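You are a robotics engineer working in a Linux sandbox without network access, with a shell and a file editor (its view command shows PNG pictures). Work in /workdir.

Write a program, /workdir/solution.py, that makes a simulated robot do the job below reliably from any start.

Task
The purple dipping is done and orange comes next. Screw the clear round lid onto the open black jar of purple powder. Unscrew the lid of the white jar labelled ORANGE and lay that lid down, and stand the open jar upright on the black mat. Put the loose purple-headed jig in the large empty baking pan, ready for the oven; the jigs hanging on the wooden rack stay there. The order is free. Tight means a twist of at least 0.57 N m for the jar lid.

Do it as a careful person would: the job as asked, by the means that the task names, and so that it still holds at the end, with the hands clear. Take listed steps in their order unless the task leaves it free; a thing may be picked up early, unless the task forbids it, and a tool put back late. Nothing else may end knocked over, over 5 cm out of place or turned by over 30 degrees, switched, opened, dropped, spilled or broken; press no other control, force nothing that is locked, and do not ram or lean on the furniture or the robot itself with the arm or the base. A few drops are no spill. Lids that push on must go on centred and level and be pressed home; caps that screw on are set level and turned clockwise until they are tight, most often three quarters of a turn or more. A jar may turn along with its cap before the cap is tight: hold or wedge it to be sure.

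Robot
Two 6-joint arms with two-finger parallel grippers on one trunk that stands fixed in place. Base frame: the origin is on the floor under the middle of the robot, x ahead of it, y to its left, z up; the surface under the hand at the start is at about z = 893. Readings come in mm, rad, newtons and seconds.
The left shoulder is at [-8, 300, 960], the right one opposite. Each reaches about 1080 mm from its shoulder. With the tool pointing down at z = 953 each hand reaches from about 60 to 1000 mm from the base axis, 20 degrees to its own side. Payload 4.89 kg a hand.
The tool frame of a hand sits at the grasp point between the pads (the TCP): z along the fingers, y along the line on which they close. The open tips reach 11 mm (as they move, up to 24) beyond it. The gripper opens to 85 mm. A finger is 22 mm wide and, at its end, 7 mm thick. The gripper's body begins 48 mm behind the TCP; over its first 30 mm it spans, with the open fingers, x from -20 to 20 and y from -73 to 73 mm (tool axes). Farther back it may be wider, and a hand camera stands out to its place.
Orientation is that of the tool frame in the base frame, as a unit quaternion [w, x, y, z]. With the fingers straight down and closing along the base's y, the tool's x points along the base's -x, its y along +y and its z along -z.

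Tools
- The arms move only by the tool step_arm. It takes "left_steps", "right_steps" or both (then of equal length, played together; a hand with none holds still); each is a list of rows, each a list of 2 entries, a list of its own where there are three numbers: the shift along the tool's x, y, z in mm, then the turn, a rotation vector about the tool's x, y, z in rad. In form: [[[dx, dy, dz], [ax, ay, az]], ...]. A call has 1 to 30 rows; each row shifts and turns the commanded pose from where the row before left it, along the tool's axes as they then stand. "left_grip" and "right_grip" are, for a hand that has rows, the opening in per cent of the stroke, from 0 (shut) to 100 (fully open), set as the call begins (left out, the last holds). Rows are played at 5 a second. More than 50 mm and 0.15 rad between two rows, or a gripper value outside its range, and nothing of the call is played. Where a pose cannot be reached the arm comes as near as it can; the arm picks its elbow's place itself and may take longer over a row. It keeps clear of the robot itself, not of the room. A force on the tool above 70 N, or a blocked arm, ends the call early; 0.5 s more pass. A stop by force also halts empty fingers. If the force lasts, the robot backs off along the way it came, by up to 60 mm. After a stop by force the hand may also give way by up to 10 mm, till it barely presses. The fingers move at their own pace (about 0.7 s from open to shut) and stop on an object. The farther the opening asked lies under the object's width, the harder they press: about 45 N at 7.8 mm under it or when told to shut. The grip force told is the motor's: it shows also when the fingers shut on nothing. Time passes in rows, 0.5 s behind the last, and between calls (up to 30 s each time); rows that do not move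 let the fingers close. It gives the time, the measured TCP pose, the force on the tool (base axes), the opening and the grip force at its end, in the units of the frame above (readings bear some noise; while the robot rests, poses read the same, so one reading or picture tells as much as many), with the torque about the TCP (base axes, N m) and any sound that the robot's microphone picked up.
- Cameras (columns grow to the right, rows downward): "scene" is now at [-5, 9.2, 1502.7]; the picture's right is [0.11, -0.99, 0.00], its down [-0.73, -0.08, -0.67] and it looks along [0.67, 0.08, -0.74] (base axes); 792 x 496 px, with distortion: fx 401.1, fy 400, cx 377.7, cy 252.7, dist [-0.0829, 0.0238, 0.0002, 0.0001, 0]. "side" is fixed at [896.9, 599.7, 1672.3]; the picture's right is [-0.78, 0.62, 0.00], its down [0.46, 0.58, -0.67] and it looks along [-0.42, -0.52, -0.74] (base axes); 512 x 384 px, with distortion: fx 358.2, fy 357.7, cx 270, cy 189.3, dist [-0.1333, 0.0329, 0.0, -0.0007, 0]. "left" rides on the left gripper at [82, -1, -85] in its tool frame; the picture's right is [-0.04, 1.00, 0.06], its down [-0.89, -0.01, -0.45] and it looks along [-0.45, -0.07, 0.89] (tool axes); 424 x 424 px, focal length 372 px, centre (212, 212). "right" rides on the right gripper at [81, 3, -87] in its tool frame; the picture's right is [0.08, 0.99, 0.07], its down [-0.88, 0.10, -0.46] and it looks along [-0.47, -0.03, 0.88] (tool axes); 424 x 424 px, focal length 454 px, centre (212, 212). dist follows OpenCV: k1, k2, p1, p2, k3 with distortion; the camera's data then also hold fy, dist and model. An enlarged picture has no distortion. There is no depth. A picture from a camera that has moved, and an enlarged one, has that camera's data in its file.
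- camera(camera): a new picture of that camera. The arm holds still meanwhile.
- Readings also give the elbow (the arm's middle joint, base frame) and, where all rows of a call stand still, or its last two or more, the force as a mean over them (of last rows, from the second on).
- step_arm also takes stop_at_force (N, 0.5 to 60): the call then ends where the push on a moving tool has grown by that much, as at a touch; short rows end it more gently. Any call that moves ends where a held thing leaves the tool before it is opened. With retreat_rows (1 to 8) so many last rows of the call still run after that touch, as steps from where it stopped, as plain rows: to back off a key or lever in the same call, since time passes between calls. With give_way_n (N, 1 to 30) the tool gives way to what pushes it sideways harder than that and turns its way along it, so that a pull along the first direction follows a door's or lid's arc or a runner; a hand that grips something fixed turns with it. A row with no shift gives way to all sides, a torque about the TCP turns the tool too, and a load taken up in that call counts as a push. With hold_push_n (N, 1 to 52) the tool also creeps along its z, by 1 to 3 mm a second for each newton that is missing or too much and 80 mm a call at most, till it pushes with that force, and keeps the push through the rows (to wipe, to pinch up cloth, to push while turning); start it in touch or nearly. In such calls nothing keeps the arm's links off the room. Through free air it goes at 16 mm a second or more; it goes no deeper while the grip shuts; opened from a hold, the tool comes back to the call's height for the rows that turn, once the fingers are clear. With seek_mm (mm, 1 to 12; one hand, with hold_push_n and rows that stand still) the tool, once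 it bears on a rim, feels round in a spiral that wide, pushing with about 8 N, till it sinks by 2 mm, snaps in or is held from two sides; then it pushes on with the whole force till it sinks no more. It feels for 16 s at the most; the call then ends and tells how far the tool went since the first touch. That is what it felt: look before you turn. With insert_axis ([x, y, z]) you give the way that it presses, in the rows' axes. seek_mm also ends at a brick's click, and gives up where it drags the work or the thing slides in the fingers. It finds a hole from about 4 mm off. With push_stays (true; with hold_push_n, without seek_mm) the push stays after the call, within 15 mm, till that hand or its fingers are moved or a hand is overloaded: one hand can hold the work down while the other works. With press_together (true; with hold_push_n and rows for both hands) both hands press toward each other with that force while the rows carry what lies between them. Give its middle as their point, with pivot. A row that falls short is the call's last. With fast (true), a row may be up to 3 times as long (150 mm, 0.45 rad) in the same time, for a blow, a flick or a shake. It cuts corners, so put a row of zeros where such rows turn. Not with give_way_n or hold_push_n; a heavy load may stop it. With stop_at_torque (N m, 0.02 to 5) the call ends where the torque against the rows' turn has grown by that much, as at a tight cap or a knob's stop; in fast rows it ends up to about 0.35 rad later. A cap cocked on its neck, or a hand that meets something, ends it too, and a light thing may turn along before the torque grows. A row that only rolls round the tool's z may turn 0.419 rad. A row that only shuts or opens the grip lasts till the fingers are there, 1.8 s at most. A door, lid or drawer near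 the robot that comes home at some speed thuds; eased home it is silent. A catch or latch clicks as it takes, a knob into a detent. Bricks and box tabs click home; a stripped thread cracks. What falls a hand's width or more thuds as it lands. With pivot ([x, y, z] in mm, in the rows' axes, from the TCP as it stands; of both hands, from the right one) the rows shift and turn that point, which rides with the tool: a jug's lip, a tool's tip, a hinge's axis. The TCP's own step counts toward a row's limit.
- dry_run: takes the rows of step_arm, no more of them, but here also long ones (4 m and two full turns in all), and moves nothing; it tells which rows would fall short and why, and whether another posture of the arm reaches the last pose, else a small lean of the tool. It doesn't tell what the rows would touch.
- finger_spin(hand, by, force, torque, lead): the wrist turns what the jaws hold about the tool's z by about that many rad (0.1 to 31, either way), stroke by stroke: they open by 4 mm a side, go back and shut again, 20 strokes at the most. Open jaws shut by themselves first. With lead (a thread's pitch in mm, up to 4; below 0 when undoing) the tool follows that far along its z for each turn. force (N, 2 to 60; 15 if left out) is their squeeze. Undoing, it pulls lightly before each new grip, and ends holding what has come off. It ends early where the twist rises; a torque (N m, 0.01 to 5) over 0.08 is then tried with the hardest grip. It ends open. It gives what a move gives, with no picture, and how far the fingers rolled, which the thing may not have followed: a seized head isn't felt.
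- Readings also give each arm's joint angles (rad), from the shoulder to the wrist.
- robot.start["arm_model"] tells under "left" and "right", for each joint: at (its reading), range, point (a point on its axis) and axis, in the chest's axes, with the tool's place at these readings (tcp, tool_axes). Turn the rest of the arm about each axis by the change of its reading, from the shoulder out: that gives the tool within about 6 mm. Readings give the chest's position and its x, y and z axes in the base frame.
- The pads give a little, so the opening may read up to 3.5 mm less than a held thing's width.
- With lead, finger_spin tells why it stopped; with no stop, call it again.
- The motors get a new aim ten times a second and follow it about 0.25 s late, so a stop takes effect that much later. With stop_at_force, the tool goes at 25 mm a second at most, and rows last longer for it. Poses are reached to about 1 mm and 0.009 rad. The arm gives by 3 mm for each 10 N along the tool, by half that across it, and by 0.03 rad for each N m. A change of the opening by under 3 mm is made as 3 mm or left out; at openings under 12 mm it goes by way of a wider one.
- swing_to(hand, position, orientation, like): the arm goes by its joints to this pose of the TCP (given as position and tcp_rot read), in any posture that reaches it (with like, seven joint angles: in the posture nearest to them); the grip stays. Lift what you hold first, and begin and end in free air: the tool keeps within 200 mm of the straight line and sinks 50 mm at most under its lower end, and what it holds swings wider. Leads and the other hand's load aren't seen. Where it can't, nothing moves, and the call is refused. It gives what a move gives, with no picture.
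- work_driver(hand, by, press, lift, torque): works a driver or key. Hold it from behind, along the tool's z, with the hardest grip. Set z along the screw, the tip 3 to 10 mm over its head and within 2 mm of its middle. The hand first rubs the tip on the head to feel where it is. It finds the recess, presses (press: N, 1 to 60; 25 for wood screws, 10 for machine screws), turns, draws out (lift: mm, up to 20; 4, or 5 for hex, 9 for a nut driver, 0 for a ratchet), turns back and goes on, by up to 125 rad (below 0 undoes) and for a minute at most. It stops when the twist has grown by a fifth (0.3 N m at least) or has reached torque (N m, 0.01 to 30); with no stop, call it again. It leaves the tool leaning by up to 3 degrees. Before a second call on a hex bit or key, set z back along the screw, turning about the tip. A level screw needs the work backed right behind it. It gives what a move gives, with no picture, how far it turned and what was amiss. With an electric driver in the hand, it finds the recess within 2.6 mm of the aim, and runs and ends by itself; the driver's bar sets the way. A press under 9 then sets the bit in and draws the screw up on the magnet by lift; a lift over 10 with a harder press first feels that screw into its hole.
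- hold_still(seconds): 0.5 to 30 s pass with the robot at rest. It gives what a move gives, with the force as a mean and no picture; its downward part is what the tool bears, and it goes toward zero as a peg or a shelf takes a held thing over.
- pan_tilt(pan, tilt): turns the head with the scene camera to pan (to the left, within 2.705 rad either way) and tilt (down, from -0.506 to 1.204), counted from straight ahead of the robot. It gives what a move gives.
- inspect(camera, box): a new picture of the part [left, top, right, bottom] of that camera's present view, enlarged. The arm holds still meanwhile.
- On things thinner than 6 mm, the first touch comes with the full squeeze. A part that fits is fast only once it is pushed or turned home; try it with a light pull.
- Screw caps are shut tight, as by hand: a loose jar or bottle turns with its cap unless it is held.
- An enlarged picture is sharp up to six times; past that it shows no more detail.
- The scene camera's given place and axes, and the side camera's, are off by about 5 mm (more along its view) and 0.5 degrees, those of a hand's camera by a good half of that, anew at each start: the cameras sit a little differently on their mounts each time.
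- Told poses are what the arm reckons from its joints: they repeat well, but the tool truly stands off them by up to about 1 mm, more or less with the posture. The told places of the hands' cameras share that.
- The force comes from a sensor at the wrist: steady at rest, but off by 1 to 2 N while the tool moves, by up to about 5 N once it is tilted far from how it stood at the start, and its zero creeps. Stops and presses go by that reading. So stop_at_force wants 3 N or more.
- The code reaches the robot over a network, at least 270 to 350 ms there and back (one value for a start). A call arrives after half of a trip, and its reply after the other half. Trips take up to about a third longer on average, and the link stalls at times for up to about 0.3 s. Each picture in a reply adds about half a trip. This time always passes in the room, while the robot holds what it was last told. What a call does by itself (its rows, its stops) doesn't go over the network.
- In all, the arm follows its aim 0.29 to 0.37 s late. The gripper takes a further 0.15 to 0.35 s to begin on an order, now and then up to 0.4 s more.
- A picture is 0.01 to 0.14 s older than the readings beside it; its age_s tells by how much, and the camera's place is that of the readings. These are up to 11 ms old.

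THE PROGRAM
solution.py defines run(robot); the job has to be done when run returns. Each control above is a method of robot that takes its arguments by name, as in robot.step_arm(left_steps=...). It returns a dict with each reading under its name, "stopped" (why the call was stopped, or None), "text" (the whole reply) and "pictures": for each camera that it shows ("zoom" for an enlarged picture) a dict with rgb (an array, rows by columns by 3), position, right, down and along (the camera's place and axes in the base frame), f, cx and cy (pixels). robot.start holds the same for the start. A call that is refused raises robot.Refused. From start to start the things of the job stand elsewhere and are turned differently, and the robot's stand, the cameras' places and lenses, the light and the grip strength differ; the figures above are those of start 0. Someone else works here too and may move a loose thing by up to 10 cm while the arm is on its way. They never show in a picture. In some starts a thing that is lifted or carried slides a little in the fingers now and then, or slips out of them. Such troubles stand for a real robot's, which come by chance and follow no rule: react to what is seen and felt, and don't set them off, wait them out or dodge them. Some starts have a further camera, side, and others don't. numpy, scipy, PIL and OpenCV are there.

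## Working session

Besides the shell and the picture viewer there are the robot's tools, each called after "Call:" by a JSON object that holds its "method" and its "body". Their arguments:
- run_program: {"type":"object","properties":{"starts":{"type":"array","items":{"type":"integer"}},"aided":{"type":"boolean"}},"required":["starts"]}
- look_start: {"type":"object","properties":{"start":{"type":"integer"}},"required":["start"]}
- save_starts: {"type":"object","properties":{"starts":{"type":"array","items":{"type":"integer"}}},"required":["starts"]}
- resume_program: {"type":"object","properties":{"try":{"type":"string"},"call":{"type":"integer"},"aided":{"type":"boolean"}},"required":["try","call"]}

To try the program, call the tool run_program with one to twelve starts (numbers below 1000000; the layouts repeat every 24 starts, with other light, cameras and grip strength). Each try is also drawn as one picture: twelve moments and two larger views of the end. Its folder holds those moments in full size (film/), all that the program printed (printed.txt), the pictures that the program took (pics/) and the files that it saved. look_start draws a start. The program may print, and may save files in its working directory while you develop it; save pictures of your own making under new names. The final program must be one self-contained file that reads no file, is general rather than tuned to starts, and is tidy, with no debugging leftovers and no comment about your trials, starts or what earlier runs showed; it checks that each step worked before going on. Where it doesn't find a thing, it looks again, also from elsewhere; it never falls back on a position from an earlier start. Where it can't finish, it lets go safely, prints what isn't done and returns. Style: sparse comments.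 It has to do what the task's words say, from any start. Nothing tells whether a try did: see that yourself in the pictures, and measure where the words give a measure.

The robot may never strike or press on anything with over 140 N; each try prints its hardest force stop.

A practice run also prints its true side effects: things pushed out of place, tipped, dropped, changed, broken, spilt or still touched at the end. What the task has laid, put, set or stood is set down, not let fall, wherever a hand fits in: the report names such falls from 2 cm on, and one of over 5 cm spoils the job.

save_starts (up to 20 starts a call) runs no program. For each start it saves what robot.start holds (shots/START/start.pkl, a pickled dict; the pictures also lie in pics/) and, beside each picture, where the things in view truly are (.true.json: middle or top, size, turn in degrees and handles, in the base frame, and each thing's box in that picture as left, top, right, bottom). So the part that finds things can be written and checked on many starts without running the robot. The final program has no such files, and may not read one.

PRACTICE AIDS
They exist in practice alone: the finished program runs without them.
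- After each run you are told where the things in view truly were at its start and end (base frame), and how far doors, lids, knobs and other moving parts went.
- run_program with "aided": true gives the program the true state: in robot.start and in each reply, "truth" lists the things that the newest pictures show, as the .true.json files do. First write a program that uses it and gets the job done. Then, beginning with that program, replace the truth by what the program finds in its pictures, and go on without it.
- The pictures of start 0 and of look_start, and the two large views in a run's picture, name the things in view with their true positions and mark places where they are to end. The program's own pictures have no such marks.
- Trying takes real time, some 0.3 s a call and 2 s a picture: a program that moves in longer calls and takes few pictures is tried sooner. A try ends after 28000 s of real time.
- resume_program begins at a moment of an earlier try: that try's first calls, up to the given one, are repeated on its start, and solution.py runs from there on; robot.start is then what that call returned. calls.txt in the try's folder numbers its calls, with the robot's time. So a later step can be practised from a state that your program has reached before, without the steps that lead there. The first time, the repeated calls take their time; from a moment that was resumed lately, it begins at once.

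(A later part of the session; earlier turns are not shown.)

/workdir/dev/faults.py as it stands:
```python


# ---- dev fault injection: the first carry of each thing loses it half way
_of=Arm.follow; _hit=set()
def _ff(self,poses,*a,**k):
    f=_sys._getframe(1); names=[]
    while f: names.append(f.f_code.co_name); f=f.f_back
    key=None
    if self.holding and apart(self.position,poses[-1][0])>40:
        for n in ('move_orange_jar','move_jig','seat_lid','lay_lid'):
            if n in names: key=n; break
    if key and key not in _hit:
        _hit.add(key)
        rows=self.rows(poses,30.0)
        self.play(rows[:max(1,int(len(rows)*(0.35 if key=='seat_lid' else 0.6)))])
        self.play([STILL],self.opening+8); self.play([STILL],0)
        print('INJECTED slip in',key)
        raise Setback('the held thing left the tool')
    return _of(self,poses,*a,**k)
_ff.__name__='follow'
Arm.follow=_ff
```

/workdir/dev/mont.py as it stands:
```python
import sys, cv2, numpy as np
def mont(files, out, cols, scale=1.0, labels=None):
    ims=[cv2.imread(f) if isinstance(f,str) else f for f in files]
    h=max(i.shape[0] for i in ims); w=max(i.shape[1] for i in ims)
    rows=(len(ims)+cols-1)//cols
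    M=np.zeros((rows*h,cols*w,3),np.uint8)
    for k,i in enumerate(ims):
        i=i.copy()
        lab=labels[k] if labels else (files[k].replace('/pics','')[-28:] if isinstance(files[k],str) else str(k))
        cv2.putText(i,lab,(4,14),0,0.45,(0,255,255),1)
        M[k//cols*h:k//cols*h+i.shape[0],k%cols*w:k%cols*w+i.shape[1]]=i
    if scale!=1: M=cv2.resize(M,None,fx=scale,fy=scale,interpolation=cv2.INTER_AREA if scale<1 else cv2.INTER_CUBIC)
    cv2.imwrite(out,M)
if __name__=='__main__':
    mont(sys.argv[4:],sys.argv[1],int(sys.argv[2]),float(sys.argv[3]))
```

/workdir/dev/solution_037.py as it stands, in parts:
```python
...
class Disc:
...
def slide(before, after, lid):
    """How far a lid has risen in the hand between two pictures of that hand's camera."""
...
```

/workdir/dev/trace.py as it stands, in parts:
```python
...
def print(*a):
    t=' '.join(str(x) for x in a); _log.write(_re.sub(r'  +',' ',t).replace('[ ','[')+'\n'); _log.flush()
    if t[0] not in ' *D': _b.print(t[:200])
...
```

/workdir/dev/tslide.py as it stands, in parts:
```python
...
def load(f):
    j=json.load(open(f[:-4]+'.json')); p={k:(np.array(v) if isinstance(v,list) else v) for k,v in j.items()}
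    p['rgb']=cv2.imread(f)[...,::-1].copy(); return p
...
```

View /tmp/m.png

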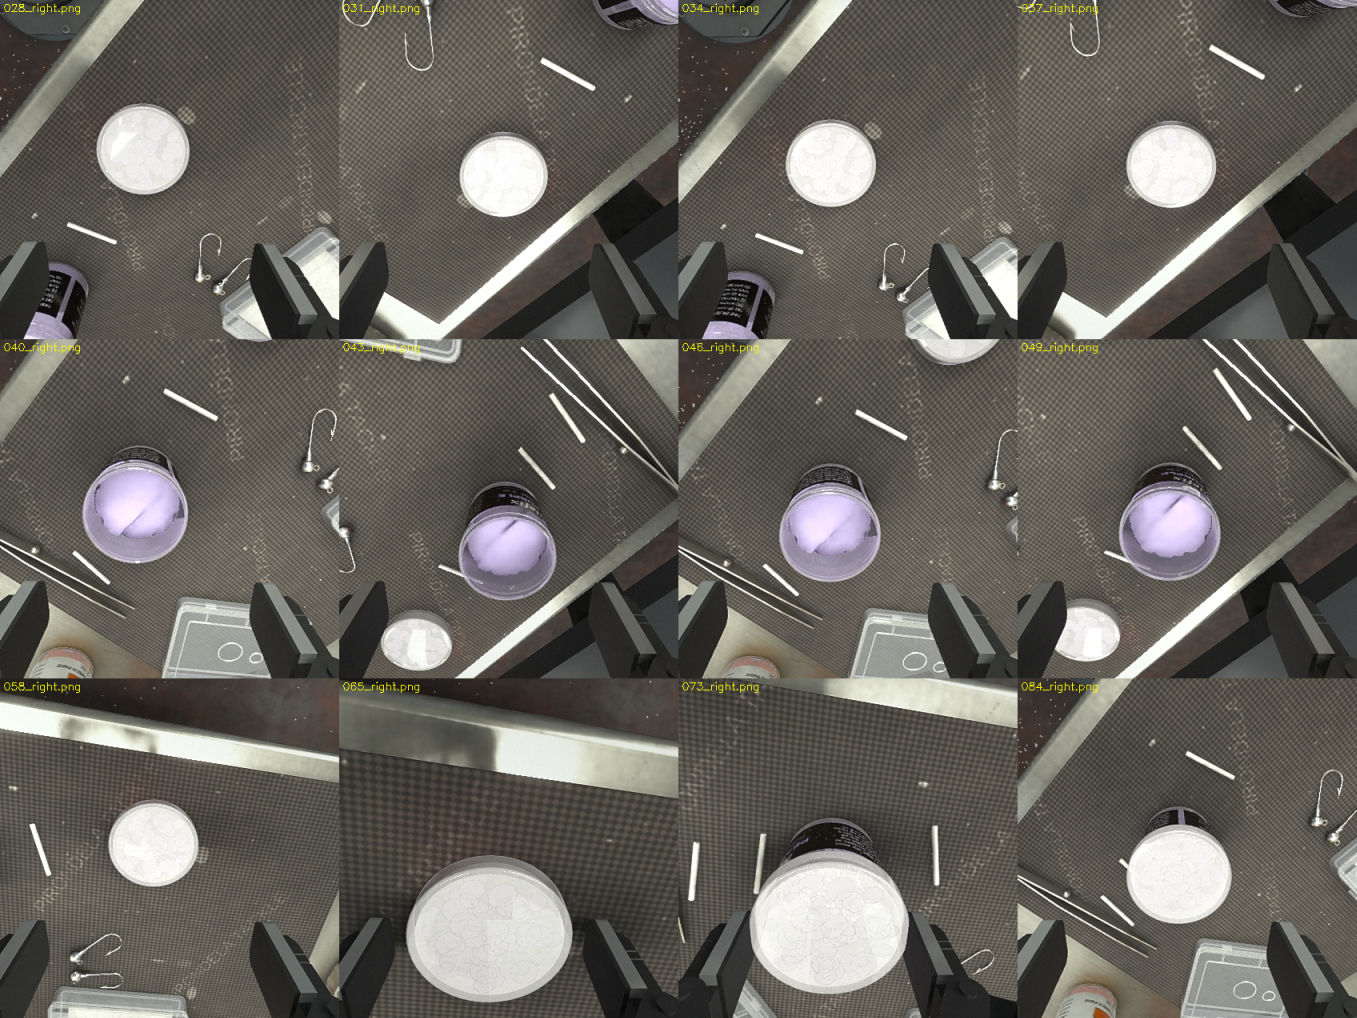

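View /tmp/m2.png

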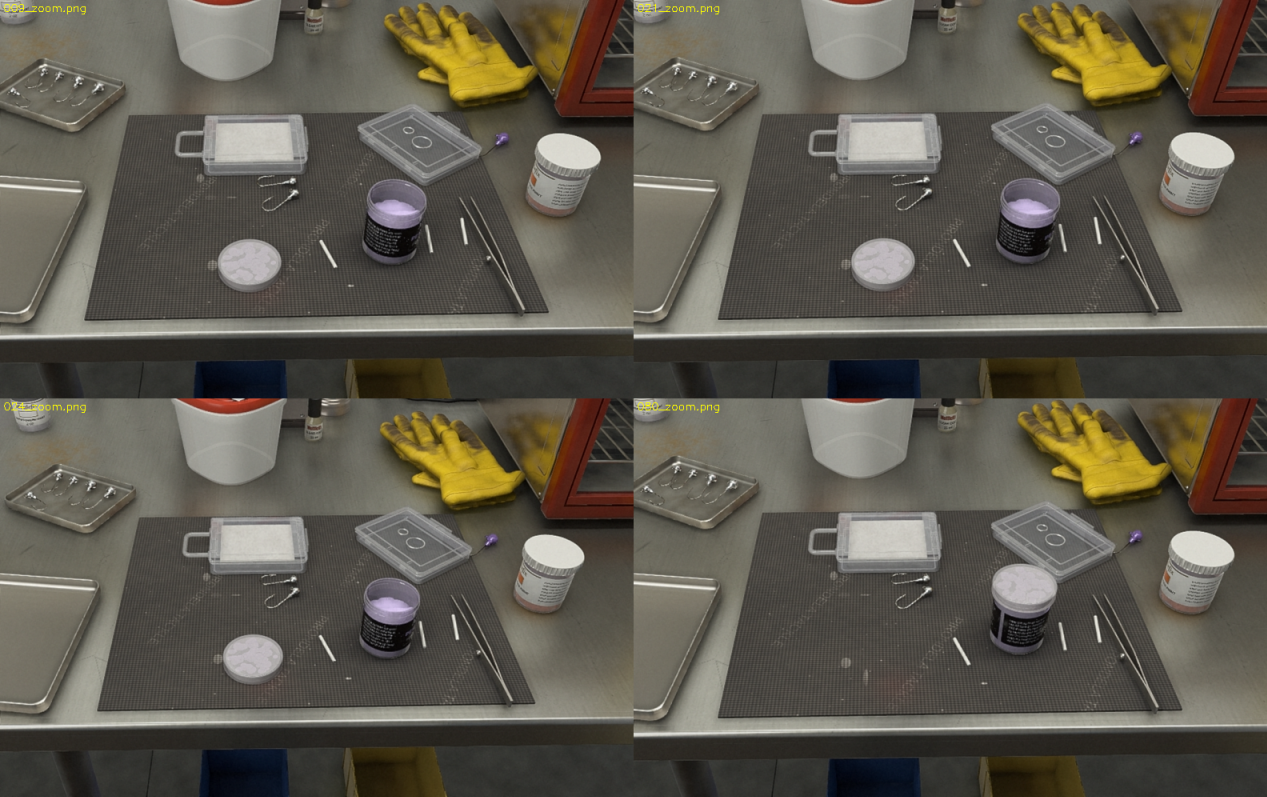

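```bash
cd /workdir && cat build.sh && cat dev/trace.py && ./build.sh dev && ls dev
```

```text
#!/bin/bash
cd /workdir; cat src/[0-9]*.py > solution.py
[ -n "$1" ] && cat dev/trace.py >> solution.py
[ "$1" = faults ] && cat dev/faults.py >> solution.py
python3 -c "import solution"; rm -f trace.txt


# ---- dev tracing
import sys as _sys, pickle as _pickle
import builtins as _b, re as _re
_log=open('trace.txt','w')
def print(*a):
    t=' '.join(str(x) for x in a); _log.write(_re.sub(r'  +',' ',t).replace('[ ','[')+'\n'); _log.flush()
    if t[0] not in ' *D': _b.print(t[:200])
np.set_printoptions(precision=1, suppress=True, linewidth=200)
def _who():
    f=_sys._getframe(2); n=[]
    while f and f.f_code.co_name not in('attempt','run'):
        if f.f_code.co_name not in('follow','_w','_play'): n.append(f.f_code.co_name)
        f=f.f_back
    return '<'.join(n[:3])
_op=Arm.play
def _play(self,rows,opening=None,**o):
    r=_op(self,rows,opening,**o)
    print('  %6.1f %s %-38s'%(self.readings['time'],self.side[0],_who()),self.position,'az %.0f'%(self.azimuth/DEG),'gap %.1f/%.0f'%(self.opening,self.reading('finger_force')),'F',self.reading('ft_force'),'Tz %.2f'%self.reading('torque')[2],'STOP' if r else '')
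    for l in self.readings['text'].split('\n'):
        if l and not l.startswith(('left_','right_','time','chest','head','left joints','right joints','hardest','stops so')) and 'as much as was asked' not in l: print('   >>',l)
    return r
Arm.play=_play
def _short(v):
    if isinstance(v,dict): return 'pic'
    if isinstance(v,(tuple,list)): return ' '.join(_short(x) for x in v)
    if isinstance(v,Disc): return 'Disc%s r%.1f s%.2f'%(v.centre,v.radius,v.score)
    if isinstance(v,Jig): return 'Jig%s %.0f s%.2f'%(v.centre,v.hook/DEG,v.score)
    if isinstance(v,Rect): return 'Rect%s %s %.0f s%.2f'%(v.centre,2*v.half,v.angle/DEG,v.score)
    if isinstance(v,float): return '%.2f'%v
    return str(v)
def _wrap(c,n):
    o=getattr(c,n)
    def _w(self,*a,**k):
        r=o(self,*a,**k)
        if n!='plan_hold' or 'hold' in _who().split('<'): print('*',n,a[0] if a and isinstance(a[0],str) else '',_short(r),_short((self.z,self.mat)) if n=='survey' else '')
        return r
    _w.__name__=n; setattr(c,n,_w)
for _n in ('survey','locate','sight','measure','feel','plan_hold','straddle'): _wrap(Job,_n)
_fp=find_pans
def find_pans(*a):
    r=_fp(*a); print('* pans',_short(r)); return r
class _Spy:
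    def __init__(s,r): s.r=r; s.pics=[]
    def __getattr__(s,n):
        f=getattr(s.r,n)
        if n not in('camera','inspect'): return f
        def g(**k):
            r=f(**k)
            for name,p in r['pictures'].items(): s.pics.append((name,_who(),{k:v for k,v in p.items()}))
            return r
        return g
_run=run
def run(robot):
    s=_Spy(robot)
    try: _run(s)
    finally: _pickle.dump(s.pics,open('pics.pkl','wb'))
_pw=Job.plan_way
def _plan_way(self,arm,goal):
    w=_pw(self,arm,goal); P=self.mat_plan; pad=150
    im=cv2.copyMakeBorder(np.clip(P.rgb[...,::-1],0,255).astype(np.uint8),10,10,pad,pad,0)
    def px(p):
        i=(np.asarray(p)-P.centre)@P.axes/P.cell+P.middle; return int(i[1])+pad,int(i[0])+10
    for j in self.jars.values(): cv2.circle(im,px(j.centre),int(j.radius),(255,0,0),1)
    if w is not None:
        for a,b in zip(w,w[1:]): cv2.line(im,px(a),px(b),(0,255,0),2)
    cv2.circle(im,px(goal),6,(0,0,255),2)
    _plan_way.n+=1; cv2.imwrite('way%d.png'%_plan_way.n,np.ascontiguousarray(im[::-1,::-1])); return w
_plan_way.n=0; Job.plan_way=_plan_way
_sl=slide
def slide(*a):
    r=_sl(*a); print('* slide',r); return r
base.py
common.py
data.py
e1.py
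e2.py
e3.py
e4.py
e5.py
e6.py
e7.py
e8.py
ed.py
faults.py
faults2.py
kin.py
layouts.py
mont.py
probe.py
seatstats.py
seatstats2.py
show.py
solution_037.py
src_016
t517.py
trace.py
tseat.py
tslide.py
```

Call:
{"method": "run_program", "body": {"starts": [9557,1501]}}

```text
start 9557: the program ran to its end; ended at 541 s after 237 calls; force stops 0; side effects: none; picture: runs/038_start9557/film.png
truly, at the start (base frame, mm): powder paint jar middle [542.0, -119.0, 1023.0], turned 1.0 degrees; powder paint jar middle [630.0, -320.0, 1020.0], turned 166.0 degrees; black bench mat top [622.0, -27.0, 988.0], turned -177.0 degrees; freshly painted jig middle [734.0, -270.0, 990.0], turned -177.0 degrees; baking pan middle [532.0, 380.0, 994.0], turned 86.0 degrees; jar lid middle [503.0, 32.0, 993.0], turned -177.0 degrees; spare masking pin middle [526.0, -52.0, 989.0], turned -70.0 degrees; ball jig middle [613.0, 2.0, 991.0], turned -133.0 degrees; long tweezers middle [535.0, -224.0, 993.0], turned 7.0 degrees; tweezers leg middle [525.0, -233.0, 993.0], turned to -0.0 degrees (shut 0.0, open 4.0); bench mat middle [622.0, -29.0, 986.0], turned -177.0 degrees; ball jig middle [648.0, 6.0, 991.0], turned -171.0 degrees; spare masking pin middle [554.0, -165.0, 989.0], turned -91.0 degrees; spare masking pin middle [567.0, -206.0, 989.0], turned -94.0 degrees; jar lid middle [630.0, -320.0, 1053.0], turned 166.0 degrees; foam-lined jig box lid middle [711.0, 31.0, 1012.0], turned to -0.0 degrees (shut 0.0, open 150.0)
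truly, at the end (base frame, mm): powder paint jar middle [544.0, -119.0, 1023.0], turned 0.0 degrees; powder paint jar middle [543.0, 38.0, 1023.0], turned 165.0 degrees; black bench mat top [622.0, -27.0, 988.0], turned -177.0 degrees; freshly painted jig middle [519.0, 378.0, 993.0], turned -170.0 degrees; baking pan middle [532.0, 380.0, 994.0], turned 86.0 degrees; forceps handle middle [524.0, 581.0, 987.0], turned to -0.0 degrees (shut 0.0, open 30.0); locking forceps middle [514.0, 609.0, 987.0], turned 164.0 degrees; tweezers leg middle [525.0, -233.0, 993.0], turned to -0.0 degrees (shut 0.0, open 4.0); long tweezers middle [535.0, -224.0, 993.0], turned 7.0 degrees; spare masking pin middle [567.0, -206.0, 989.0], turned -94.0 degrees; jig with eyes middle [702.0, -635.0, 1369.0], turned 154.0 degrees; jar lid middle [544.0, -119.0, 1056.0], turned -84.0 degrees; spare masking pin middle [554.0, -165.0, 989.0], turned -91.0 degrees
truly, parts that move: tweezers leg turns from 0 (shut) to 4 (open) degrees: -0 at the start, -0 to -0 on the way, -0 at the end; foam-lined jig box lid turns from 0 (shut) to 150 (open) degrees: -0 at the start, -0 to -0 on the way, -0 at the end; forceps handle turns from 0 (shut) to 30 (open) degrees: -0 at the start, -0 to -0 on the way, -0 at the end; flat parts box lid turns from 0 (shut) to 150 (open) degrees: -0 at the start, -0 to -0 on the way, -0 at the end; left oven door turns from 0 (shut) to 105 (open) degrees: 0 at the start, 0 to 0 on the way, 0 at the end
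The purple jar is shut with 0.87 N m.

start 1501: the program ran to its end; ended at 621 s after 254 calls; force stops 0; side effects: none; picture: runs/038_start1501/film.png
truly, at the start (base frame, mm): powder paint jar middle [609.0, -56.0, 922.0], turned 45.0 degrees; powder paint jar middle [719.0, -268.0, 920.0], turned 176.0 degrees; black bench mat top [677.0, 14.0, 891.0], turned -174.0 degrees; freshly painted jig middle [789.0, -197.0, 893.0], turned -173.0 degrees; baking pan middle [572.0, 394.0, 896.0], turned 99.0 degrees; tweezers leg middle [602.0, -175.0, 896.0], turned to -0.0 degrees (shut 0.0, open 4.0); long tweezers middle [610.0, -166.0, 895.0], turned 10.0 degrees; jar lid middle [719.0, -268.0, 949.0], turned 176.0 degrees; jar lid middle [569.0, 60.0, 896.0], turned -174.0 degrees; spare masking pin middle [638.0, -148.0, 892.0], turned -90.0 degrees; spare masking pin middle [624.0, -112.0, 892.0], turned -87.0 degrees; ball jig middle [668.0, 39.0, 894.0], turned -130.0 degrees; spare masking pin middle [594.0, -14.0, 892.0], turned -66.0 degrees; ball jig middle [699.0, 45.0, 894.0], turned -168.0 degrees; foam-lined jig box lid middle [753.0, 70.0, 913.0], turned to -0.0 degrees (shut 0.0, open 150.0); bench mat middle [677.0, 12.0, 889.0], turned -173.0 degrees
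truly, at the end (base frame, mm): powder paint jar middle [611.0, -57.0, 922.0], turned 45.0 degrees; powder paint jar middle [614.0, 129.0, 922.0], turned 175.0 degrees; black bench mat top [677.0, 13.0, 891.0], turned -174.0 degrees; freshly painted jig middle [556.0, 365.0, 896.0], turned -178.0 degrees; baking pan middle [572.0, 394.0, 896.0], turned 99.0 degrees; fan switch middle [427.0, 665.0, 798.0], turned to -0.0 degrees (shut 0.0, open 50.0); locking forceps middle [590.0, 646.0, 890.0], turned -126.0 degrees; forceps handle middle [616.0, 646.0, 890.0], turned to -0.0 degrees (shut 0.0, open 30.0)
truly, parts that move: tweezers leg turns from 0 (shut) to 4 (open) degrees: -0 at the start, -0 to -0 on the way, -0 at the end; foam-lined jig box lid turns from 0 (shut) to 150 (open) degrees: -0 at the start, -0 to -0 on the way, -0 at the end; left oven door turns from 0 (shut) to 105 (open) degrees: 0 at the start, 0 to 0 on the way, 0 at the end; flat parts box lid turns from 0 (shut) to 150 (open) degrees: -0 at the start, -0 to -0 on the way, -0 at the end; fan switch turns from 0 (shut) to 50 (open) degrees: -0 at the start, -0 to -0 on the way, -0 at the end; forceps handle turns from 0 (shut) to 30 (open) degrees: -0 at the start, -0 to -0 on the way, -0 at the end
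Setback in survey: the mat was not felt
The purple jar is shut with 0.98 N m.
```

```bash
cd /workdir && sed -n 1,72p runs/038_start9557/trace.txt | cut -c1-150; echo ------; sed -n 1,32p runs/038_start1501/trace.txt | cut -c1-150
```

```text
 6.3 l park<survey [329.3 479. 1272. ] az 180 gap 85.2/0 F [-0.9 -0.6 0. ] Tz 0.02 
 8.5 r park<survey [329.8 -429.9 1272.1] az 180 gap 85.2/0 F [0.4 0.8 0.5] Tz 0.02 
 19.1 r survey [513.3 109.3 1153.9] az 180 gap 0.0/69 F [-0.1 0.1 0.3] Tz 0.01 
 20.5 r survey [513.4 109.2 1154. ] az 180 gap 0.0/70 F [0.4 0.3 -0.2] Tz 0.02 
 24.7 r survey [514.9 109.4 1077.5] az 180 gap 0.0/70 F [0.6 0.8 0.9] Tz 0.01 
 33.8 r survey [588.8 125.7 1010.4] az 180 gap 0.0/81 F [1.3 0.2 0.7] Tz 0.03 STOP
 35.4 r rise<park<survey [588.6 126. 1110.8] az 180 gap 0.0/70 F [-0.1 0.4 0. ] Tz -0.01 
 39.5 r park<survey [331. -429.6 1267.2] az 180 gap 85.2/0 F [0.2 0.9 -0.1] Tz 0.01 
* survey None 985.90 Rect[634.9 -30.6 985.9] [376.1 467.1] 3 s0.64
* locate clear lid Disc[515.3 30.5 996.9] r34.0 s0.98 pic 
* locate purple jar Disc[560.8 -122.9 1051.9] r30.8 s0.89 pic 
 50.1 r travel<sight<measure [517.5 29.1 1106.7] az 134 gap 85.2/0 F [-0.1 0.6 -0.3] Tz 0.04 
 51.5 r travel<sight<measure [517.3 28. 1107.5] az 135 gap 85.2/0 F [0.2 0.5 0.3] Tz 0.03 
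* sight Disc[502.4 29.3 996.9] r33.6 s1.00 
 57.7 r travel<sight<measure [516.3 30. 1109.4] az 315 gap 85.2/0 F [0.3 0.3 0. ] Tz 0.02 
* sight Disc[504.2 33.4 996.9] r33.5 s1.00 
 63.9 r travel<sight<measure [502.6 31.3 1112.3] az 135 gap 85.2/0 F [0.7 0.8 -0.1] Tz 0.00 
* sight Disc[502.2 29. 996.9] r33.5 s1.00 
 70.0 r travel<sight<measure [502.9 31.7 1110.1] az 315 gap 85.2/0 F [0.4 0.4 -0.2] Tz 0.02 
* sight Disc[504.3 33.5 996.9] r33.5 s1.00 
* measure Disc[503.2 31.3 996.9] r33.5 s0.00 
 76.2 r travel<sight<measure [561.3 -122.5 1121.5] az 135 gap 85.2/0 F [0. 0.7 0.2] Tz 0.02 
* sight Disc[543.6 -121.1 1051.9] r30.8 s1.00 
 82.3 r travel<sight<measure [561. -122.2 1121.2] az 315 gap 85.2/0 F [0.6 0.7 0.5] Tz 0.03 
* sight Disc[539.5 -118.1 1051.9] r30.8 s0.97 
 88.5 r travel<sight<measure [541.4 -119.4 1121.5] az 135 gap 85.2/0 F [0.9 0.4 -0.2] Tz 0.02 
* sight Disc[544.4 -121.5 1051.9] r30.7 s1.00 
 94.8 r travel<sight<measure [541.6 -119.6 1121.2] az 315 gap 85.2/0 F [0. 0.3 0.6] Tz 0.00 
* sight Disc[540.1 -117.9 1051.9] r30.8 s0.96 
* measure Disc[542.2 -119.7 1051.9] r30.8 s0.00 
 97.2 r feel<shut_purple_jar [542.3 -119.7 1094.7] az 315 gap 52.4/0 F [-0.5 0.1 0.9] Tz 0.00 
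 98.6 r touch<feel<shut_purple_jar [542.4 -119.7 1086.7] az 315 gap 52.4/0 F [0.3 0.7 0. ] Tz 0.02 
 101.2 r touch<feel<shut_purple_jar [542.3 -119.6 1078.2] az 315 gap 52.4/0 F [0.1 0.3 1.7] Tz 0.03 STOP
 102.4 r feel<shut_purple_jar [542.4 -119.6 1085.7] az 315 gap 52.4/0 F [0. 0.6 0.2] Tz 0.01 
* feel Disc[542.2 -119.7 1057.4] r30.8 s0.00 
 103.6 r rise<travel<sight [542.3 -119.8 1111.5] az 315 gap 52.4/0 F [-0.1 0.4 -0.3] Tz 0.01 
 107.8 r travel<sight<pick_lid [503.6 30.5 1110.2] az 190 gap 85.2/0 F [0.1 0.3 0.3] Tz 0.04 
* sight Disc[503.4 31.3 996.9] r33.5 s1.00 
 112.5 r straddle<pick_lid<seat_lid [503.4 32.6 1033.2] az 190 gap 81.2/0 F [0. 0.3 0. ] Tz 0.03 
 114.7 r touch<straddle<pick_lid [502.6 32. 1005.8] az 190 gap 81.2/0 F [0.2 0.6 0.4] Tz 0.00 
 117.3 r touch<straddle<pick_lid [502.8 30.7 999. ] az 190 gap 81.2/0 F [0.2 0.1 0.9] Tz 0.02 STOP
 118.5 r straddle<pick_lid<seat_lid [502.5 30.9 1004.7] az 190 gap 81.2/0 F [0. 0.3 -0.2] Tz 0.02 
 119.6 r straddle<pick_lid<seat_lid [503.5 31.9 1004.4] az 190 gap 81.2/0 F [-0.3 0.5 0.4] Tz 0.00 
* straddle 18.50 
 122.6 r grip<take<pick_lid [503.5 31.9 1004.8] az 190 gap 66.4/88 F [-0.5 0.6 0.5] Tz 0.00 
 124.6 r seat_lid<shut_purple_jar [503.8 31.6 1089.4] az 190 gap 66.4/88 F [-0.2 0.3 -0.6] Tz -0.01 
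 127.2 r seat_lid<shut_purple_jar [541.5 -120. 1089.9] az 190 gap 66.4/0 F [-0.4 0.7 -0.4] Tz 0.00 
 128.6 r seat_lid<shut_purple_jar [543.4 -119.5 1089.7] az 190 gap 66.4/84 F [-0.1 0.9 -0.5] Tz 0.03 
 132.6 r touch<seat_lid<shut_purple_jar [543.4 -119.3 1071.8] az 190 gap 66.4/84 F [-0.1 0.8 0.9] Tz 0.01 STOP
* slide 5.0
 135.1 r seat_lid<shut_purple_jar [541.9 -119.5 1075.3] az 190 gap 66.4/84 F [-0.1 0.4 0. ] Tz 0.00 
 137.9 r touch<seat_lid<shut_purple_jar [543. -119.7 1065.7] az 190 gap 66.4/84 F [-0.3 0.7 1.1] Tz 0.04 STOP
* slide 5.0
 140.2 r grip<screw_on<shut_purple_jar [543. -119.7 1065.7] az 190 gap 79.6/0 F [-0.2 1. 0.1] Tz 0.03 
 142.8 r screw_on<shut_purple_jar [543. -120.2 1065.7] az 252 gap 79.6/0 F [0.2 0.5 0.3] Tz -0.01 
 144.2 r screw_on<shut_purple_jar [542.8 -119.7 1070.5] az 252 gap 79.6/0 F [-0.1 0.7 0. ] Tz 0.01 
* plan_hold 30 4.40 
 148.6 l hold<screw_on<shut_purple_jar [564.5 -52.9 1048.5] az 252 gap 85.2/0 F [-0.3 0.7 0.3] Tz 0.15 
 152.3 l hold<screw_on<shut_purple_jar [546.1 -111.2 1019. ] az 252 gap 85.2/0 F [-0.7 0.9 0.4] Tz 0.19 
 155.0 l grip<take<hold [546.4 -110.7 1019.2] az 252 gap 56.4/79 F [-1. 1.4 0.8] Tz 0.17 
 156.2 r grip<regrip<screw_on [542.8 -119.2 1070.5] az 252 gap 79.6/0 F [-0.4 0.2 -0.1] Tz -0.01 
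 158.1 r regrip<screw_on<shut_purple_jar [542.9 -119.3 1070.9] az 280 gap 79.6/0 F [-0.2 0.4 -0.3] Tz 0.01 
 160.5 r grip<take<regrip [543.4 -119. 1071.5] az 280 gap 66.8/88 F [3.1 0.5 2.2] Tz 0.00 
 166.5 r screw_on<shut_purple_jar [544.1 -119.4 1071. ] az 224 gap 66.8/87 F [3.4 0.5 4.2] Tz 0.05 
 168.5 r grip<regrip<screw_on [544.2 -119.4 1071.1] az 224 gap 79.2/0 F [0. 0.4 0.1] Tz 0.02 
 170.9 r regrip<screw_on<shut_purple_jar [542.9 -119.3 1069.2] az 280 gap 79.2/0 F [0.1 0.4 0.2] Tz 0.02 
 172.1 r settle<regrip<screw_on [543.2 -119.2 1071.1] az 280 gap 79.2/0 F [0. 0.3 0.3] Tz 0.01 
 174.6 r grip<take<regrip [543.4 -119.3 1071.6] az 280 gap 66.4/87 F [2.1 2.5 2. ] Tz -0.01 
 180.5 r screw_on<shut_purple_jar [544. -119.2 1071.3] az 224 gap 66.4/87 F [2.8 0.7 3.7] Tz 0.05 
 182.8 r grip<regrip<screw_on [544.1 -119.2 1071.4] az 224 gap 78.8/0 F [0. 0.5 0.1] Tz 0.01 
 185.2 r regrip<screw_on<shut_purple_jar [543. -119.4 1069.4] az 280 gap 78.8/0 F [0.1 0. 0.3] Tz -0.01 
 186.4 r settle<regrip<screw_on [543.1 -120.5 1070.5] az 280 gap 78.8/0 F [0.3 0.4 0.5] Tz 0.00 
------
 6.7 l park<survey [329.6 479.6 1269.3] az 180 gap 85.2/0 F [0.2 0.2 -0.6] Tz 0.00 
 9.6 r park<survey [329.7 -429.3 1270. ] az 180 gap 85.2/0 F [0.3 0.8 0.4] Tz 0.00 
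 21.2 r survey [471.9 95.3 1153.6] az 180 gap 0.0/33 F [0.1 0.5 0.1] Tz -0.01 
 23.8 r survey [470.8 96.3 1153.7] az 180 gap 0.0/33 F [0.2 0.3 0.3] Tz -0.01 
 28.1 r survey [471.1 97.2 1074.8] az 180 gap 0.0/33 F [0.3 0.4 1. ] Tz -0.01 
 42.1 r survey [592.4 120.5 952.6] az 180 gap 0.0/33 F [-0.5 0.4 0.9] Tz 0.01 
Setback in survey: the mat was not felt
 44.0 r rise<park<let_go [591.9 120.8 1115.2] az 180 gap 0.0/33 F [-0.3 -0.1 -0.2] Tz 0.00 
 48.2 r park<let_go<clear_hands [329.9 -427.9 1272.6] az 180 gap 85.2/0 F [0.7 0.1 0.1] Tz 0.00 
 49.8 r park<let_go<clear_hands [329.9 -427.5 1272.9] az 180 gap 85.2/0 F [0.4 0. 0. ] Tz 0.00 
 64.5 r survey [580.6 119.5 1045.4] az 180 gap 0.0/33 F [-0.4 0.5 -0.2] Tz 0.01 
 69.0 r survey [581.8 119.7 964.3] az 180 gap 0.0/33 F [-0.2 0.4 0.8] Tz 0.00 
 75.3 r survey [632.6 129. 914.7] az 180 gap 0.0/33 F [-0.2 0.6 0.8] Tz 0.01 STOP
 77.0 r rise<park<survey [631. 129.2 1014.3] az 180 gap 0.0/34 F [0. 0.2 0.2] Tz -0.02 
 81.3 r park<survey [329.7 -429.3 1169.2] az 180 gap 85.2/0 F [0. 0.9 0.1] Tz 0.01 
* survey None 890.20 Rect[679.1 -4.8 890.2] [328.7 415.1] 6 s0.74
* locate clear lid Disc[571.2 45.9 901.2] r29.2 s0.98 pic 
* locate purple jar Disc[610.2 -71.1 956.2] r26.0 s0.74 pic 
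 92.3 r travel<sight<measure [571.4 44.3 1015. ] az 135 gap 85.2/0 F [0.1 0.3 0.4] Tz 0.02 
* sight Disc[570.6 59.4 901.2] r30.7 s1.00 
 98.6 r travel<sight<measure [571.2 46.8 1014.6] az 315 gap 85.2/0 F [-0.3 0.2 -0.2] Tz 0.00 
* sight Disc[566.4 60. 901.2] r30.7 s1.00 
 104.9 r travel<sight<measure [568.9 59.8 1014.6] az 135 gap 85.2/0 F [0. 0.1 0.5] Tz 0.00 
* sight Disc[570.5 58.8 901.2] r30.8 s1.00 
 111.2 r travel<sight<measure [568.8 59.8 1014.6] az 315 gap 85.2/0 F [0.4 0.4 0.3] Tz 0.00 
* sight Disc[566.7 59.6 901.2] r30.7 s1.00 
* measure Disc[568.6 59.2 901.2] r30.7 s0.00 
 117.7 r travel<sight<measure [610.6 -71.2 1026.1] az 135 gap 85.2/0 F [-0.5 0.6 0.3] Tz -0.01 
* sight Disc[609.4 -55.4 956.2] r27.2 s1.00 
 124.1 r travel<sight<measure [610.6 -71.2 1026.2] az 315 gap 85.2/0 F [-0.3 0.3 0.3] Tz -0.01 
* sight Disc[609. -56. 956.2] r27.3 s1.00 
 130.4 r travel<sight<measure [609.3 -55.8 1026.5] az 135 gap 85.2/0 F [0.2 0.1 0.6] Tz -0.01 
```

```bash
cd /workdir && python3 - <<'E'
import json,numpy as np
for n in ['028','031','034','037','040','043','046','049','058','065','073']:
    d=json.load(open(f'runs/037_start9557/pics/{n}_right.json'))
    print(n,{k:(np.round(v,2).tolist() if not isinstance(v,(str,dict)) else v) for k,v in d.items() if k in('position','along','f')})
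print(d)
E
sed -n 48,62p runs/038_start9557/calls.txt
```

```text
028 {'position': [460.6, 85.3, 1196.4], 'along': [0.3, -0.24, -0.93], 'f': 363.5}
031 {'position': [571.7, -25.3, 1198.6], 'along': [-0.3, 0.23, -0.93], 'f': 363.5}
034 {'position': [446.3, 87.7, 1197.9], 'along': [0.3, -0.23, -0.92], 'f': 363.5}
037 {'position': [562.3, -24.6, 1198.4], 'along': [-0.31, 0.23, -0.92], 'f': 363.5}
040 {'position': [500.8, -66.3, 1209.0], 'along': [0.3, -0.23, -0.93], 'f': 363.5}
043 {'position': [617.7, -179.6, 1209.0], 'along': [-0.3, 0.23, -0.92], 'f': 363.5}
046 {'position': [483.7, -63.1, 1209.0], 'along': [0.31, -0.23, -0.92], 'f': 363.5}
049 {'position': [599.1, -175.5, 1209.2], 'along': [-0.3, 0.23, -0.93], 'f': 363.5}
058 {'position': [423.5, 16.8, 1198.4], 'along': [0.36, 0.11, -0.93], 'f': 363.5}
065 {'position': [425.2, 17.3, 1092.5], 'along': [0.36, 0.11, -0.93], 'f': 363.5}
073 {'position': [464.4, -133.7, 1162.1], 'along': [0.36, 0.11, -0.93], 'f': 363.5}
{'position': [464.4, -133.7, 1162.1], 'right': [-0.2045, 0.9782, 0.0373], 'down': [0.9095, 0.1759, 0.3766], 'along': [0.3619, 0.111, -0.9256], 'f': 363.5, 'cx': 212.0, 'cy': 212.0, 'age_s': 0.044}
48 120.0 s camera
49 122.6 s step_arm
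50 124.6 s step_arm
51 127.2 s step_arm
52 128.6 s step_arm
53 132.6 s step_arm
54 133.0 s camera
55 135.1 s step_arm
56 137.9 s step_arm
57 138.3 s camera
58 140.2 s step_arm
59 142.8 s step_arm
60 144.2 s step_arm
61 148.6 s step_arm
62 152.3 s step_arm
```

```bash
cd /workdir && cat dev/probe.py | head -30; cat > solution.py <<'E'
import numpy as np
def run(robot):
    s=robot.start
    print([l for l in s['text'].split('\n') if not l.startswith(('left','chest','head','right_joint','right_elbow'))][:10])
    r=robot.inspect(camera='scene',box=[430,200,530,300])
    print([(t.get('name'),t) for t in r.get('truth',[]) if 'jar' in str(t)][:3])
    robot.camera(camera='right')
E
python3 - <<'E'
import sys,json,numpy as np,importlib.util
from PIL import Image
sp=importlib.util.spec_from_file_location('s','/workdir/dev/solution_037.py');s=importlib.util.module_from_spec(sp);sys.modules['s']=s;sp.loader.exec_module(s)
def L(n):
    d=json.load(open(f'/workdir/runs/037_start9557/pics/{n}_right.json'));d={k:(np.array(v) if isinstance(v,list) else v) for k,v in d.items()}
    d['rgb']=np.array(Image.open(f'/workdir/runs/037_start9557/pics/{n}_right.png').convert('RGB'));return d
print(s.slide(L('065'),L('073'),s.Disc(np.array([503.2,31.3,996.9]),33.5)))
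E
```

```text
import numpy as np
def run(robot):
    print('\n'.join(l for l in robot.start['text'].split('\n') if not l.startswith(('left','chest','head','right_j','right_e')))[:700])
    p=robot.camera(camera='scene')['pictures']['scene']
    robot.camera(camera='right')
    d=np.array(robot.start['right_position'])-[0,0,25]-p['position']
    u=p['f']*(d@p['right'])/(d@p['along'])+p['cx']; v=p['f']*(d@p['down'])/(d@p['along'])+p['cy']
    robot.inspect(camera='scene',box=[int(u-60),int(v-45),int(u+60),int(v+45)])
-4.5
```

Call:
{"method": "resume_program", "body": {"try": "037_start9557", "call": 53, "aided": true}}

```text
start 9557: the program ran to its end; ended at 138 s after 2 calls; force stops 0; side effects: jar purple/cap is still touched; picture: runs/039_start9557/film.png
truly, at the start (base frame, mm): powder paint jar middle [542.0, -119.0, 1023.0], turned 1.0 degrees; powder paint jar middle [630.0, -320.0, 1020.0], turned 166.0 degrees; black bench mat top [622.0, -27.0, 988.0], turned -177.0 degrees; freshly painted jig middle [734.0, -270.0, 990.0], turned -177.0 degrees; baking pan middle [532.0, 380.0, 994.0], turned 86.0 degrees; jar lid middle [503.0, 32.0, 993.0], turned -177.0 degrees; spare masking pin middle [526.0, -52.0, 989.0], turned -70.0 degrees; ball jig middle [613.0, 2.0, 991.0], turned -133.0 degrees; long tweezers middle [535.0, -224.0, 993.0], turned 7.0 degrees; tweezers leg middle [525.0, -233.0, 993.0], turned to -0.0 degrees (shut 0.0, open 4.0); bench mat middle [622.0, -29.0, 986.0], turned -177.0 degrees; ball jig middle [648.0, 6.0, 991.0], turned -171.0 degrees; spare masking pin middle [554.0, -165.0, 989.0], turned -91.0 degrees; spare masking pin middle [567.0, -206.0, 989.0], turned -94.0 degrees; jar lid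 middle [630.0, -320.0, 1053.0], turned 166.0 degrees; foam-lined jig box lid middle [711.0, 31.0, 1012.0], turned to -0.0 degrees (shut 0.0, open 150.0)
truly, at the end (base frame, mm): powder paint jar middle [542.0, -119.0, 1023.0], turned 1.0 degrees; powder paint jar middle [630.0, -320.0, 1020.0], turned 166.0 degrees; black bench mat top [622.0, -27.0, 988.0], turned -177.0 degrees; freshly painted jig middle [734.0, -270.0, 990.0], turned -177.0 degrees; baking pan middle [532.0, 380.0, 994.0], turned 86.0 degrees; jar lid middle [542.0, -119.0, 1059.0], turned -175.0 degrees; spare masking pin middle [554.0, -165.0, 989.0], turned -91.0 degrees; spare masking pin middle [526.0, -52.0, 989.0], turned -70.0 degrees; spare masking pin middle [567.0, -206.0, 989.0], turned -94.0 degrees; long tweezers middle [535.0, -224.0, 993.0], turned 7.0 degrees; tweezers leg middle [525.0, -233.0, 993.0], turned to -0.0 degrees (shut 0.0, open 4.0); bench mat middle [622.0, -29.0, 986.0], turned -177.0 degrees; ball jig middle [613.0, 2.0, 991.0], turned -133.0 degrees; ball jig middle [648.0, 6.0, 991.0], turned -171.0 degrees; flat parts box lid middle [727.0, -178.0, 1007.0], turned to -0.0 degrees (shut 0.0, open 150.0); flat parts box middle [725.0, -175.0, 995.0], turned -144.0 degrees
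truly, parts that move: tweezers leg turns from 0 (shut) to 4 (open) degrees: -0 at the start, -0 to -0 on the way, -0 at the end; foam-lined jig box lid turns from 0 (shut) to 150 (open) degrees: -0 at the start, -0 to -0 on the way, -0 at the end; forceps handle turns from 0 (shut) to 30 (open) degrees: -0 at the start, -0 to -0 on the way, -0 at the end; flat parts box lid turns from 0 (shut) to 150 (open) degrees: -0 at the start, -0 to -0 on the way, -0 at the end
['time: 136.6', 'right_position: [543.4, -119.5, 1074.4]', 'right_tcp_rot: [0.0, -0.084, 0.997, 0.0]', 'right_ft_force: [0.0, 0.3, 1.4]', 'right_torque: [-0.07, 0.02, 0.01]', 'right_finger_gap: 66.4', 'right_finger_force: 86.6', "right joints allow a turn about the tool's z of: [2.793, -3.142]", "stopped in row 14 (right hand): the force on the tool changed by as much as was asked; the commanded pose now lies on the row's line, as far along as the tool got"]
[('powder paint jar', {'name': 'powder paint jar', 'centre': [542.0, -119.0, 1023.0], 'size': [59.0, 58.0, 71.0], 'yaw': 1.0, 'tilt': 0, 'foot_top_z': [987.0, 1059.0]}), ('powder paint jar', {'name': 'powder paint jar', 'centre': [630.0, -320.0, 1020.0], 'size': [59.0, 58.0, 71.0], 'yaw': 166.0, 'tilt': 0, 'foot_top_z': [985.0, 1056.0]}), ('jar lid', {'name': 'jar lid', 'centre': [542.0, -119.0, 1059.0], 'size': [67.0, 67.0, 12.0], 'yaw': -175.0, 'tilt': 0, 'foot_top_z': [1053.0, 1065.0]})]
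```

Call:
{"method": "resume_program", "body": {"try": "037_start9557", "call": 55, "aided": true}}

```text
start 9557: the program ran to its end; ended at 140 s after 2 calls; force stops 0; side effects: jar purple/cap is still touched; picture: runs/040_start9557/film.png
truly, at the start (base frame, mm): powder paint jar middle [542.0, -119.0, 1023.0], turned 1.0 degrees; powder paint jar middle [630.0, -320.0, 1020.0], turned 166.0 degrees; black bench mat top [622.0, -27.0, 988.0], turned -177.0 degrees; freshly painted jig middle [734.0, -270.0, 990.0], turned -177.0 degrees; baking pan middle [532.0, 380.0, 994.0], turned 86.0 degrees; jar lid middle [503.0, 32.0, 993.0], turned -177.0 degrees; spare masking pin middle [526.0, -52.0, 989.0], turned -70.0 degrees; ball jig middle [613.0, 2.0, 991.0], turned -133.0 degrees; long tweezers middle [535.0, -224.0, 993.0], turned 7.0 degrees; tweezers leg middle [525.0, -233.0, 993.0], turned to -0.0 degrees (shut 0.0, open 4.0); bench mat middle [622.0, -29.0, 986.0], turned -177.0 degrees; ball jig middle [648.0, 6.0, 991.0], turned -171.0 degrees; spare masking pin middle [554.0, -165.0, 989.0], turned -91.0 degrees; spare masking pin middle [567.0, -206.0, 989.0], turned -94.0 degrees; jar lid middle [630.0, -320.0, 1053.0], turned 166.0 degrees; foam-lined jig box lid middle [711.0, 31.0, 1012.0], turned to -0.0 degrees (shut 0.0, open 150.0)
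truly, at the end (base frame, mm): powder paint jar middle [543.0, -126.0, 1024.0], turned 1.0 degrees; powder paint jar middle [630.0, -320.0, 1020.0], turned 166.0 degrees; black bench mat top [622.0, -27.0, 988.0], turned -177.0 degrees; freshly painted jig middle [734.0, -270.0, 990.0], turned -177.0 degrees; baking pan middle [532.0, 380.0, 994.0], turned 86.0 degrees; jar lid middle [543.0, -126.0, 1059.0], turned -175.0 degrees; spare masking pin middle [554.0, -165.0, 989.0], turned -91.0 degrees; spare masking pin middle [526.0, -52.0, 989.0], turned -70.0 degrees; spare masking pin middle [567.0, -206.0, 989.0], turned -94.0 degrees; long tweezers middle [535.0, -224.0, 993.0], turned 7.0 degrees; tweezers leg middle [525.0, -233.0, 993.0], turned to -0.0 degrees (shut 0.0, open 4.0); bench mat middle [622.0, -29.0, 986.0], turned -177.0 degrees; ball jig middle [613.0, 2.0, 991.0], turned -133.0 degrees; ball jig middle [648.0, 6.0, 991.0], turned -171.0 degrees; flat parts box lid middle [727.0, -178.0, 1007.0], turned to -0.0 degrees (shut 0.0, open 150.0); flat parts box middle [725.0, -175.0, 995.0], turned -144.0 degrees
truly, parts that move: tweezers leg turns from 0 (shut) to 4 (open) degrees: -0 at the start, -0 to -0 on the way, -0 at the end; foam-lined jig box lid turns from 0 (shut) to 150 (open) degrees: -0 at the start, -0 to -0 on the way, -0 at the end; flat parts box lid turns from 0 (shut) to 150 (open) degrees: -0 at the start, -0 to -0 on the way, -0 at the end
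['time: 138.9', 'right_position: [543.6, -119.7, 1074.6]', 'right_tcp_rot: [0.0, -0.084, 0.997, 0.0]', 'right_ft_force: [0.1, -0.7, 1.1]', 'right_mean force: [0.11, 0.04, 0.92]', 'right_torque: [-0.03, -0.04, 0.03]', 'right_finger_gap: 78.8', 'right_finger_force: 0.9', "right joints allow a turn about the tool's z of: [2.793, -3.142]"]
[('powder paint jar', {'name': 'powder paint jar', 'centre': [543.0, -126.0, 1024.0], 'size': [59.0, 58.0, 71.0], 'yaw': 1.0, 'tilt': 1, 'foot_top_z': [987.0, 1060.0]}), ('powder paint jar', {'name': 'powder paint jar', 'centre': [630.0, -320.0, 1020.0], 'size': [59.0, 58.0, 71.0], 'yaw': 166.0, 'tilt': 0, 'foot_top_z': [985.0, 1056.0]}), ('jar lid', {'name': 'jar lid', 'centre': [543.0, -126.0, 1059.0], 'size': [67.0, 67.0, 12.0], 'yaw': -175.0, 'tilt': 1, 'foot_top_z': [1053.0, 1065.0]})]
```

Call:
{"method": "resume_program", "body": {"try": "037_start9557", "call": 56, "aided": true}}

```text
start 9557: the program ran to its end; ended at 143 s after 2 calls; force stops 0; side effects: jar purple/cap is still touched; picture: runs/041_start9557/film.png
truly, at the start (base frame, mm): powder paint jar middle [542.0, -119.0, 1023.0], turned 1.0 degrees; powder paint jar middle [630.0, -320.0, 1020.0], turned 166.0 degrees; black bench mat top [622.0, -27.0, 988.0], turned -177.0 degrees; freshly painted jig middle [734.0, -270.0, 990.0], turned -177.0 degrees; baking pan middle [532.0, 380.0, 994.0], turned 86.0 degrees; jar lid middle [503.0, 32.0, 993.0], turned -177.0 degrees; spare masking pin middle [526.0, -52.0, 989.0], turned -70.0 degrees; ball jig middle [613.0, 2.0, 991.0], turned -133.0 degrees; long tweezers middle [535.0, -224.0, 993.0], turned 7.0 degrees; tweezers leg middle [525.0, -233.0, 993.0], turned to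 -0.0 degrees (shut 0.0, open 4.0); bench mat middle [622.0, -29.0, 986.0], turned -177.0 degrees; ball jig middle [648.0, 6.0, 991.0], turned -171.0 degrees; spare masking pin middle [554.0, -165.0, 989.0], turned -91.0 degrees; spare masking pin middle [567.0, -206.0, 989.0], turned -94.0 degrees; jar lid middle [630.0, -320.0, 1053.0], turned 166.0 degrees; foam-lined jig box lid middle [711.0, 31.0, 1012.0], turned to -0.0 degrees (shut 0.0, open 150.0)
truly, at the end (base frame, mm): powder paint jar middle [554.0, -114.0, 1023.0], turned 43.0 degrees; powder paint jar middle [630.0, -320.0, 1020.0], turned 166.0 degrees; black bench mat top [622.0, -27.0, 988.0], turned -177.0 degrees; freshly painted jig middle [734.0, -270.0, 990.0], turned -177.0 degrees; baking pan middle [532.0, 380.0, 994.0], turned 86.0 degrees; jar lid middle [553.0, -114.0, 1059.0], turned -130.0 degrees; spare masking pin middle [554.0, -165.0, 989.0], turned -91.0 degrees; spare masking pin middle [526.0, -52.0, 989.0], turned -70.0 degrees; spare masking pin middle [567.0, -206.0, 989.0], turned -94.0 degrees; long tweezers middle [535.0, -224.0, 993.0], turned 7.0 degrees; tweezers leg middle [525.0, -233.0, 993.0], turned to -0.0 degrees (shut 0.0, open 4.0); bench mat middle [622.0, -29.0, 986.0], turned -177.0 degrees; ball jig middle [613.0, 2.0, 991.0], turned -133.0 degrees; ball jig middle [648.0, 6.0, 991.0], turned -171.0 degrees; flat parts box lid middle [727.0, -178.0, 1007.0], turned to -0.0 degrees (shut 0.0, open 150.0); flat parts box middle [725.0, -175.0, 995.0], turned -144.0 degrees
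truly, parts that move: tweezers leg turns from 0 (shut) to 4 (open) degrees: -0 at the start, -0 to -0 on the way, -0 at the end; foam-lined jig box lid turns from 0 (shut) to 150 (open) degrees: -0 at the start, -0 to -0 on the way, -0 at the end; flat parts box lid turns from 0 (shut) to 150 (open) degrees: -0 at the start, -0 to -0 on the way, -0 at the end
['time: 141.6', 'right_position: [543.9, -119.4, 1075.8]', 'right_tcp_rot: [0.004, -0.588, 0.809, -0.002]', 'right_ft_force: [2.9, -0.6, 4.0]', 'right_torque: [0.03, -0.2, 0.01]', 'right_finger_gap: 79.2', 'right_finger_force: 2.7', "right joints allow a turn about the tool's z of: [3.84, -2.094]"]
[('powder paint jar', {'name': 'powder paint jar', 'centre': [554.0, -114.0, 1023.0], 'size': [59.0, 58.0, 71.0], 'yaw': 43.0, 'tilt': 0, 'foot_top_z': [987.0, 1059.0]}), ('powder paint jar', {'name': 'powder paint jar', 'centre': [630.0, -320.0, 1020.0], 'size': [59.0, 58.0, 71.0], 'yaw': 166.0, 'tilt': 0, 'foot_top_z': [985.0, 1056.0]}), ('jar lid', {'name': 'jar lid', 'centre': [554.0, -114.0, 1059.0], 'size': [67.0, 67.0, 12.0], 'yaw': -131.0, 'tilt': 0, 'foot_top_z': [1053.0, 1065.0]})]
```

```bash
cd /workdir && ls runs/039_start9557/pics | tail -5; f=""; for r in 039 040 041; do f="$f $(ls runs/${r}_start9557/pics/*_right.png | tail -1)"; done; python3 dev/mont.py /tmp/m.png 3 1.2 $f; f=""; for r in 039 040 041; do f="$f $(ls runs/${r}_start9557/pics/*_zoom.png | tail -1)"; done; python3 dev/mont.py /tmp/m2.png 3 0.9 $f
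```

```text
075_zoom.json
075_zoom.png
076_right.json
076_right.png
```

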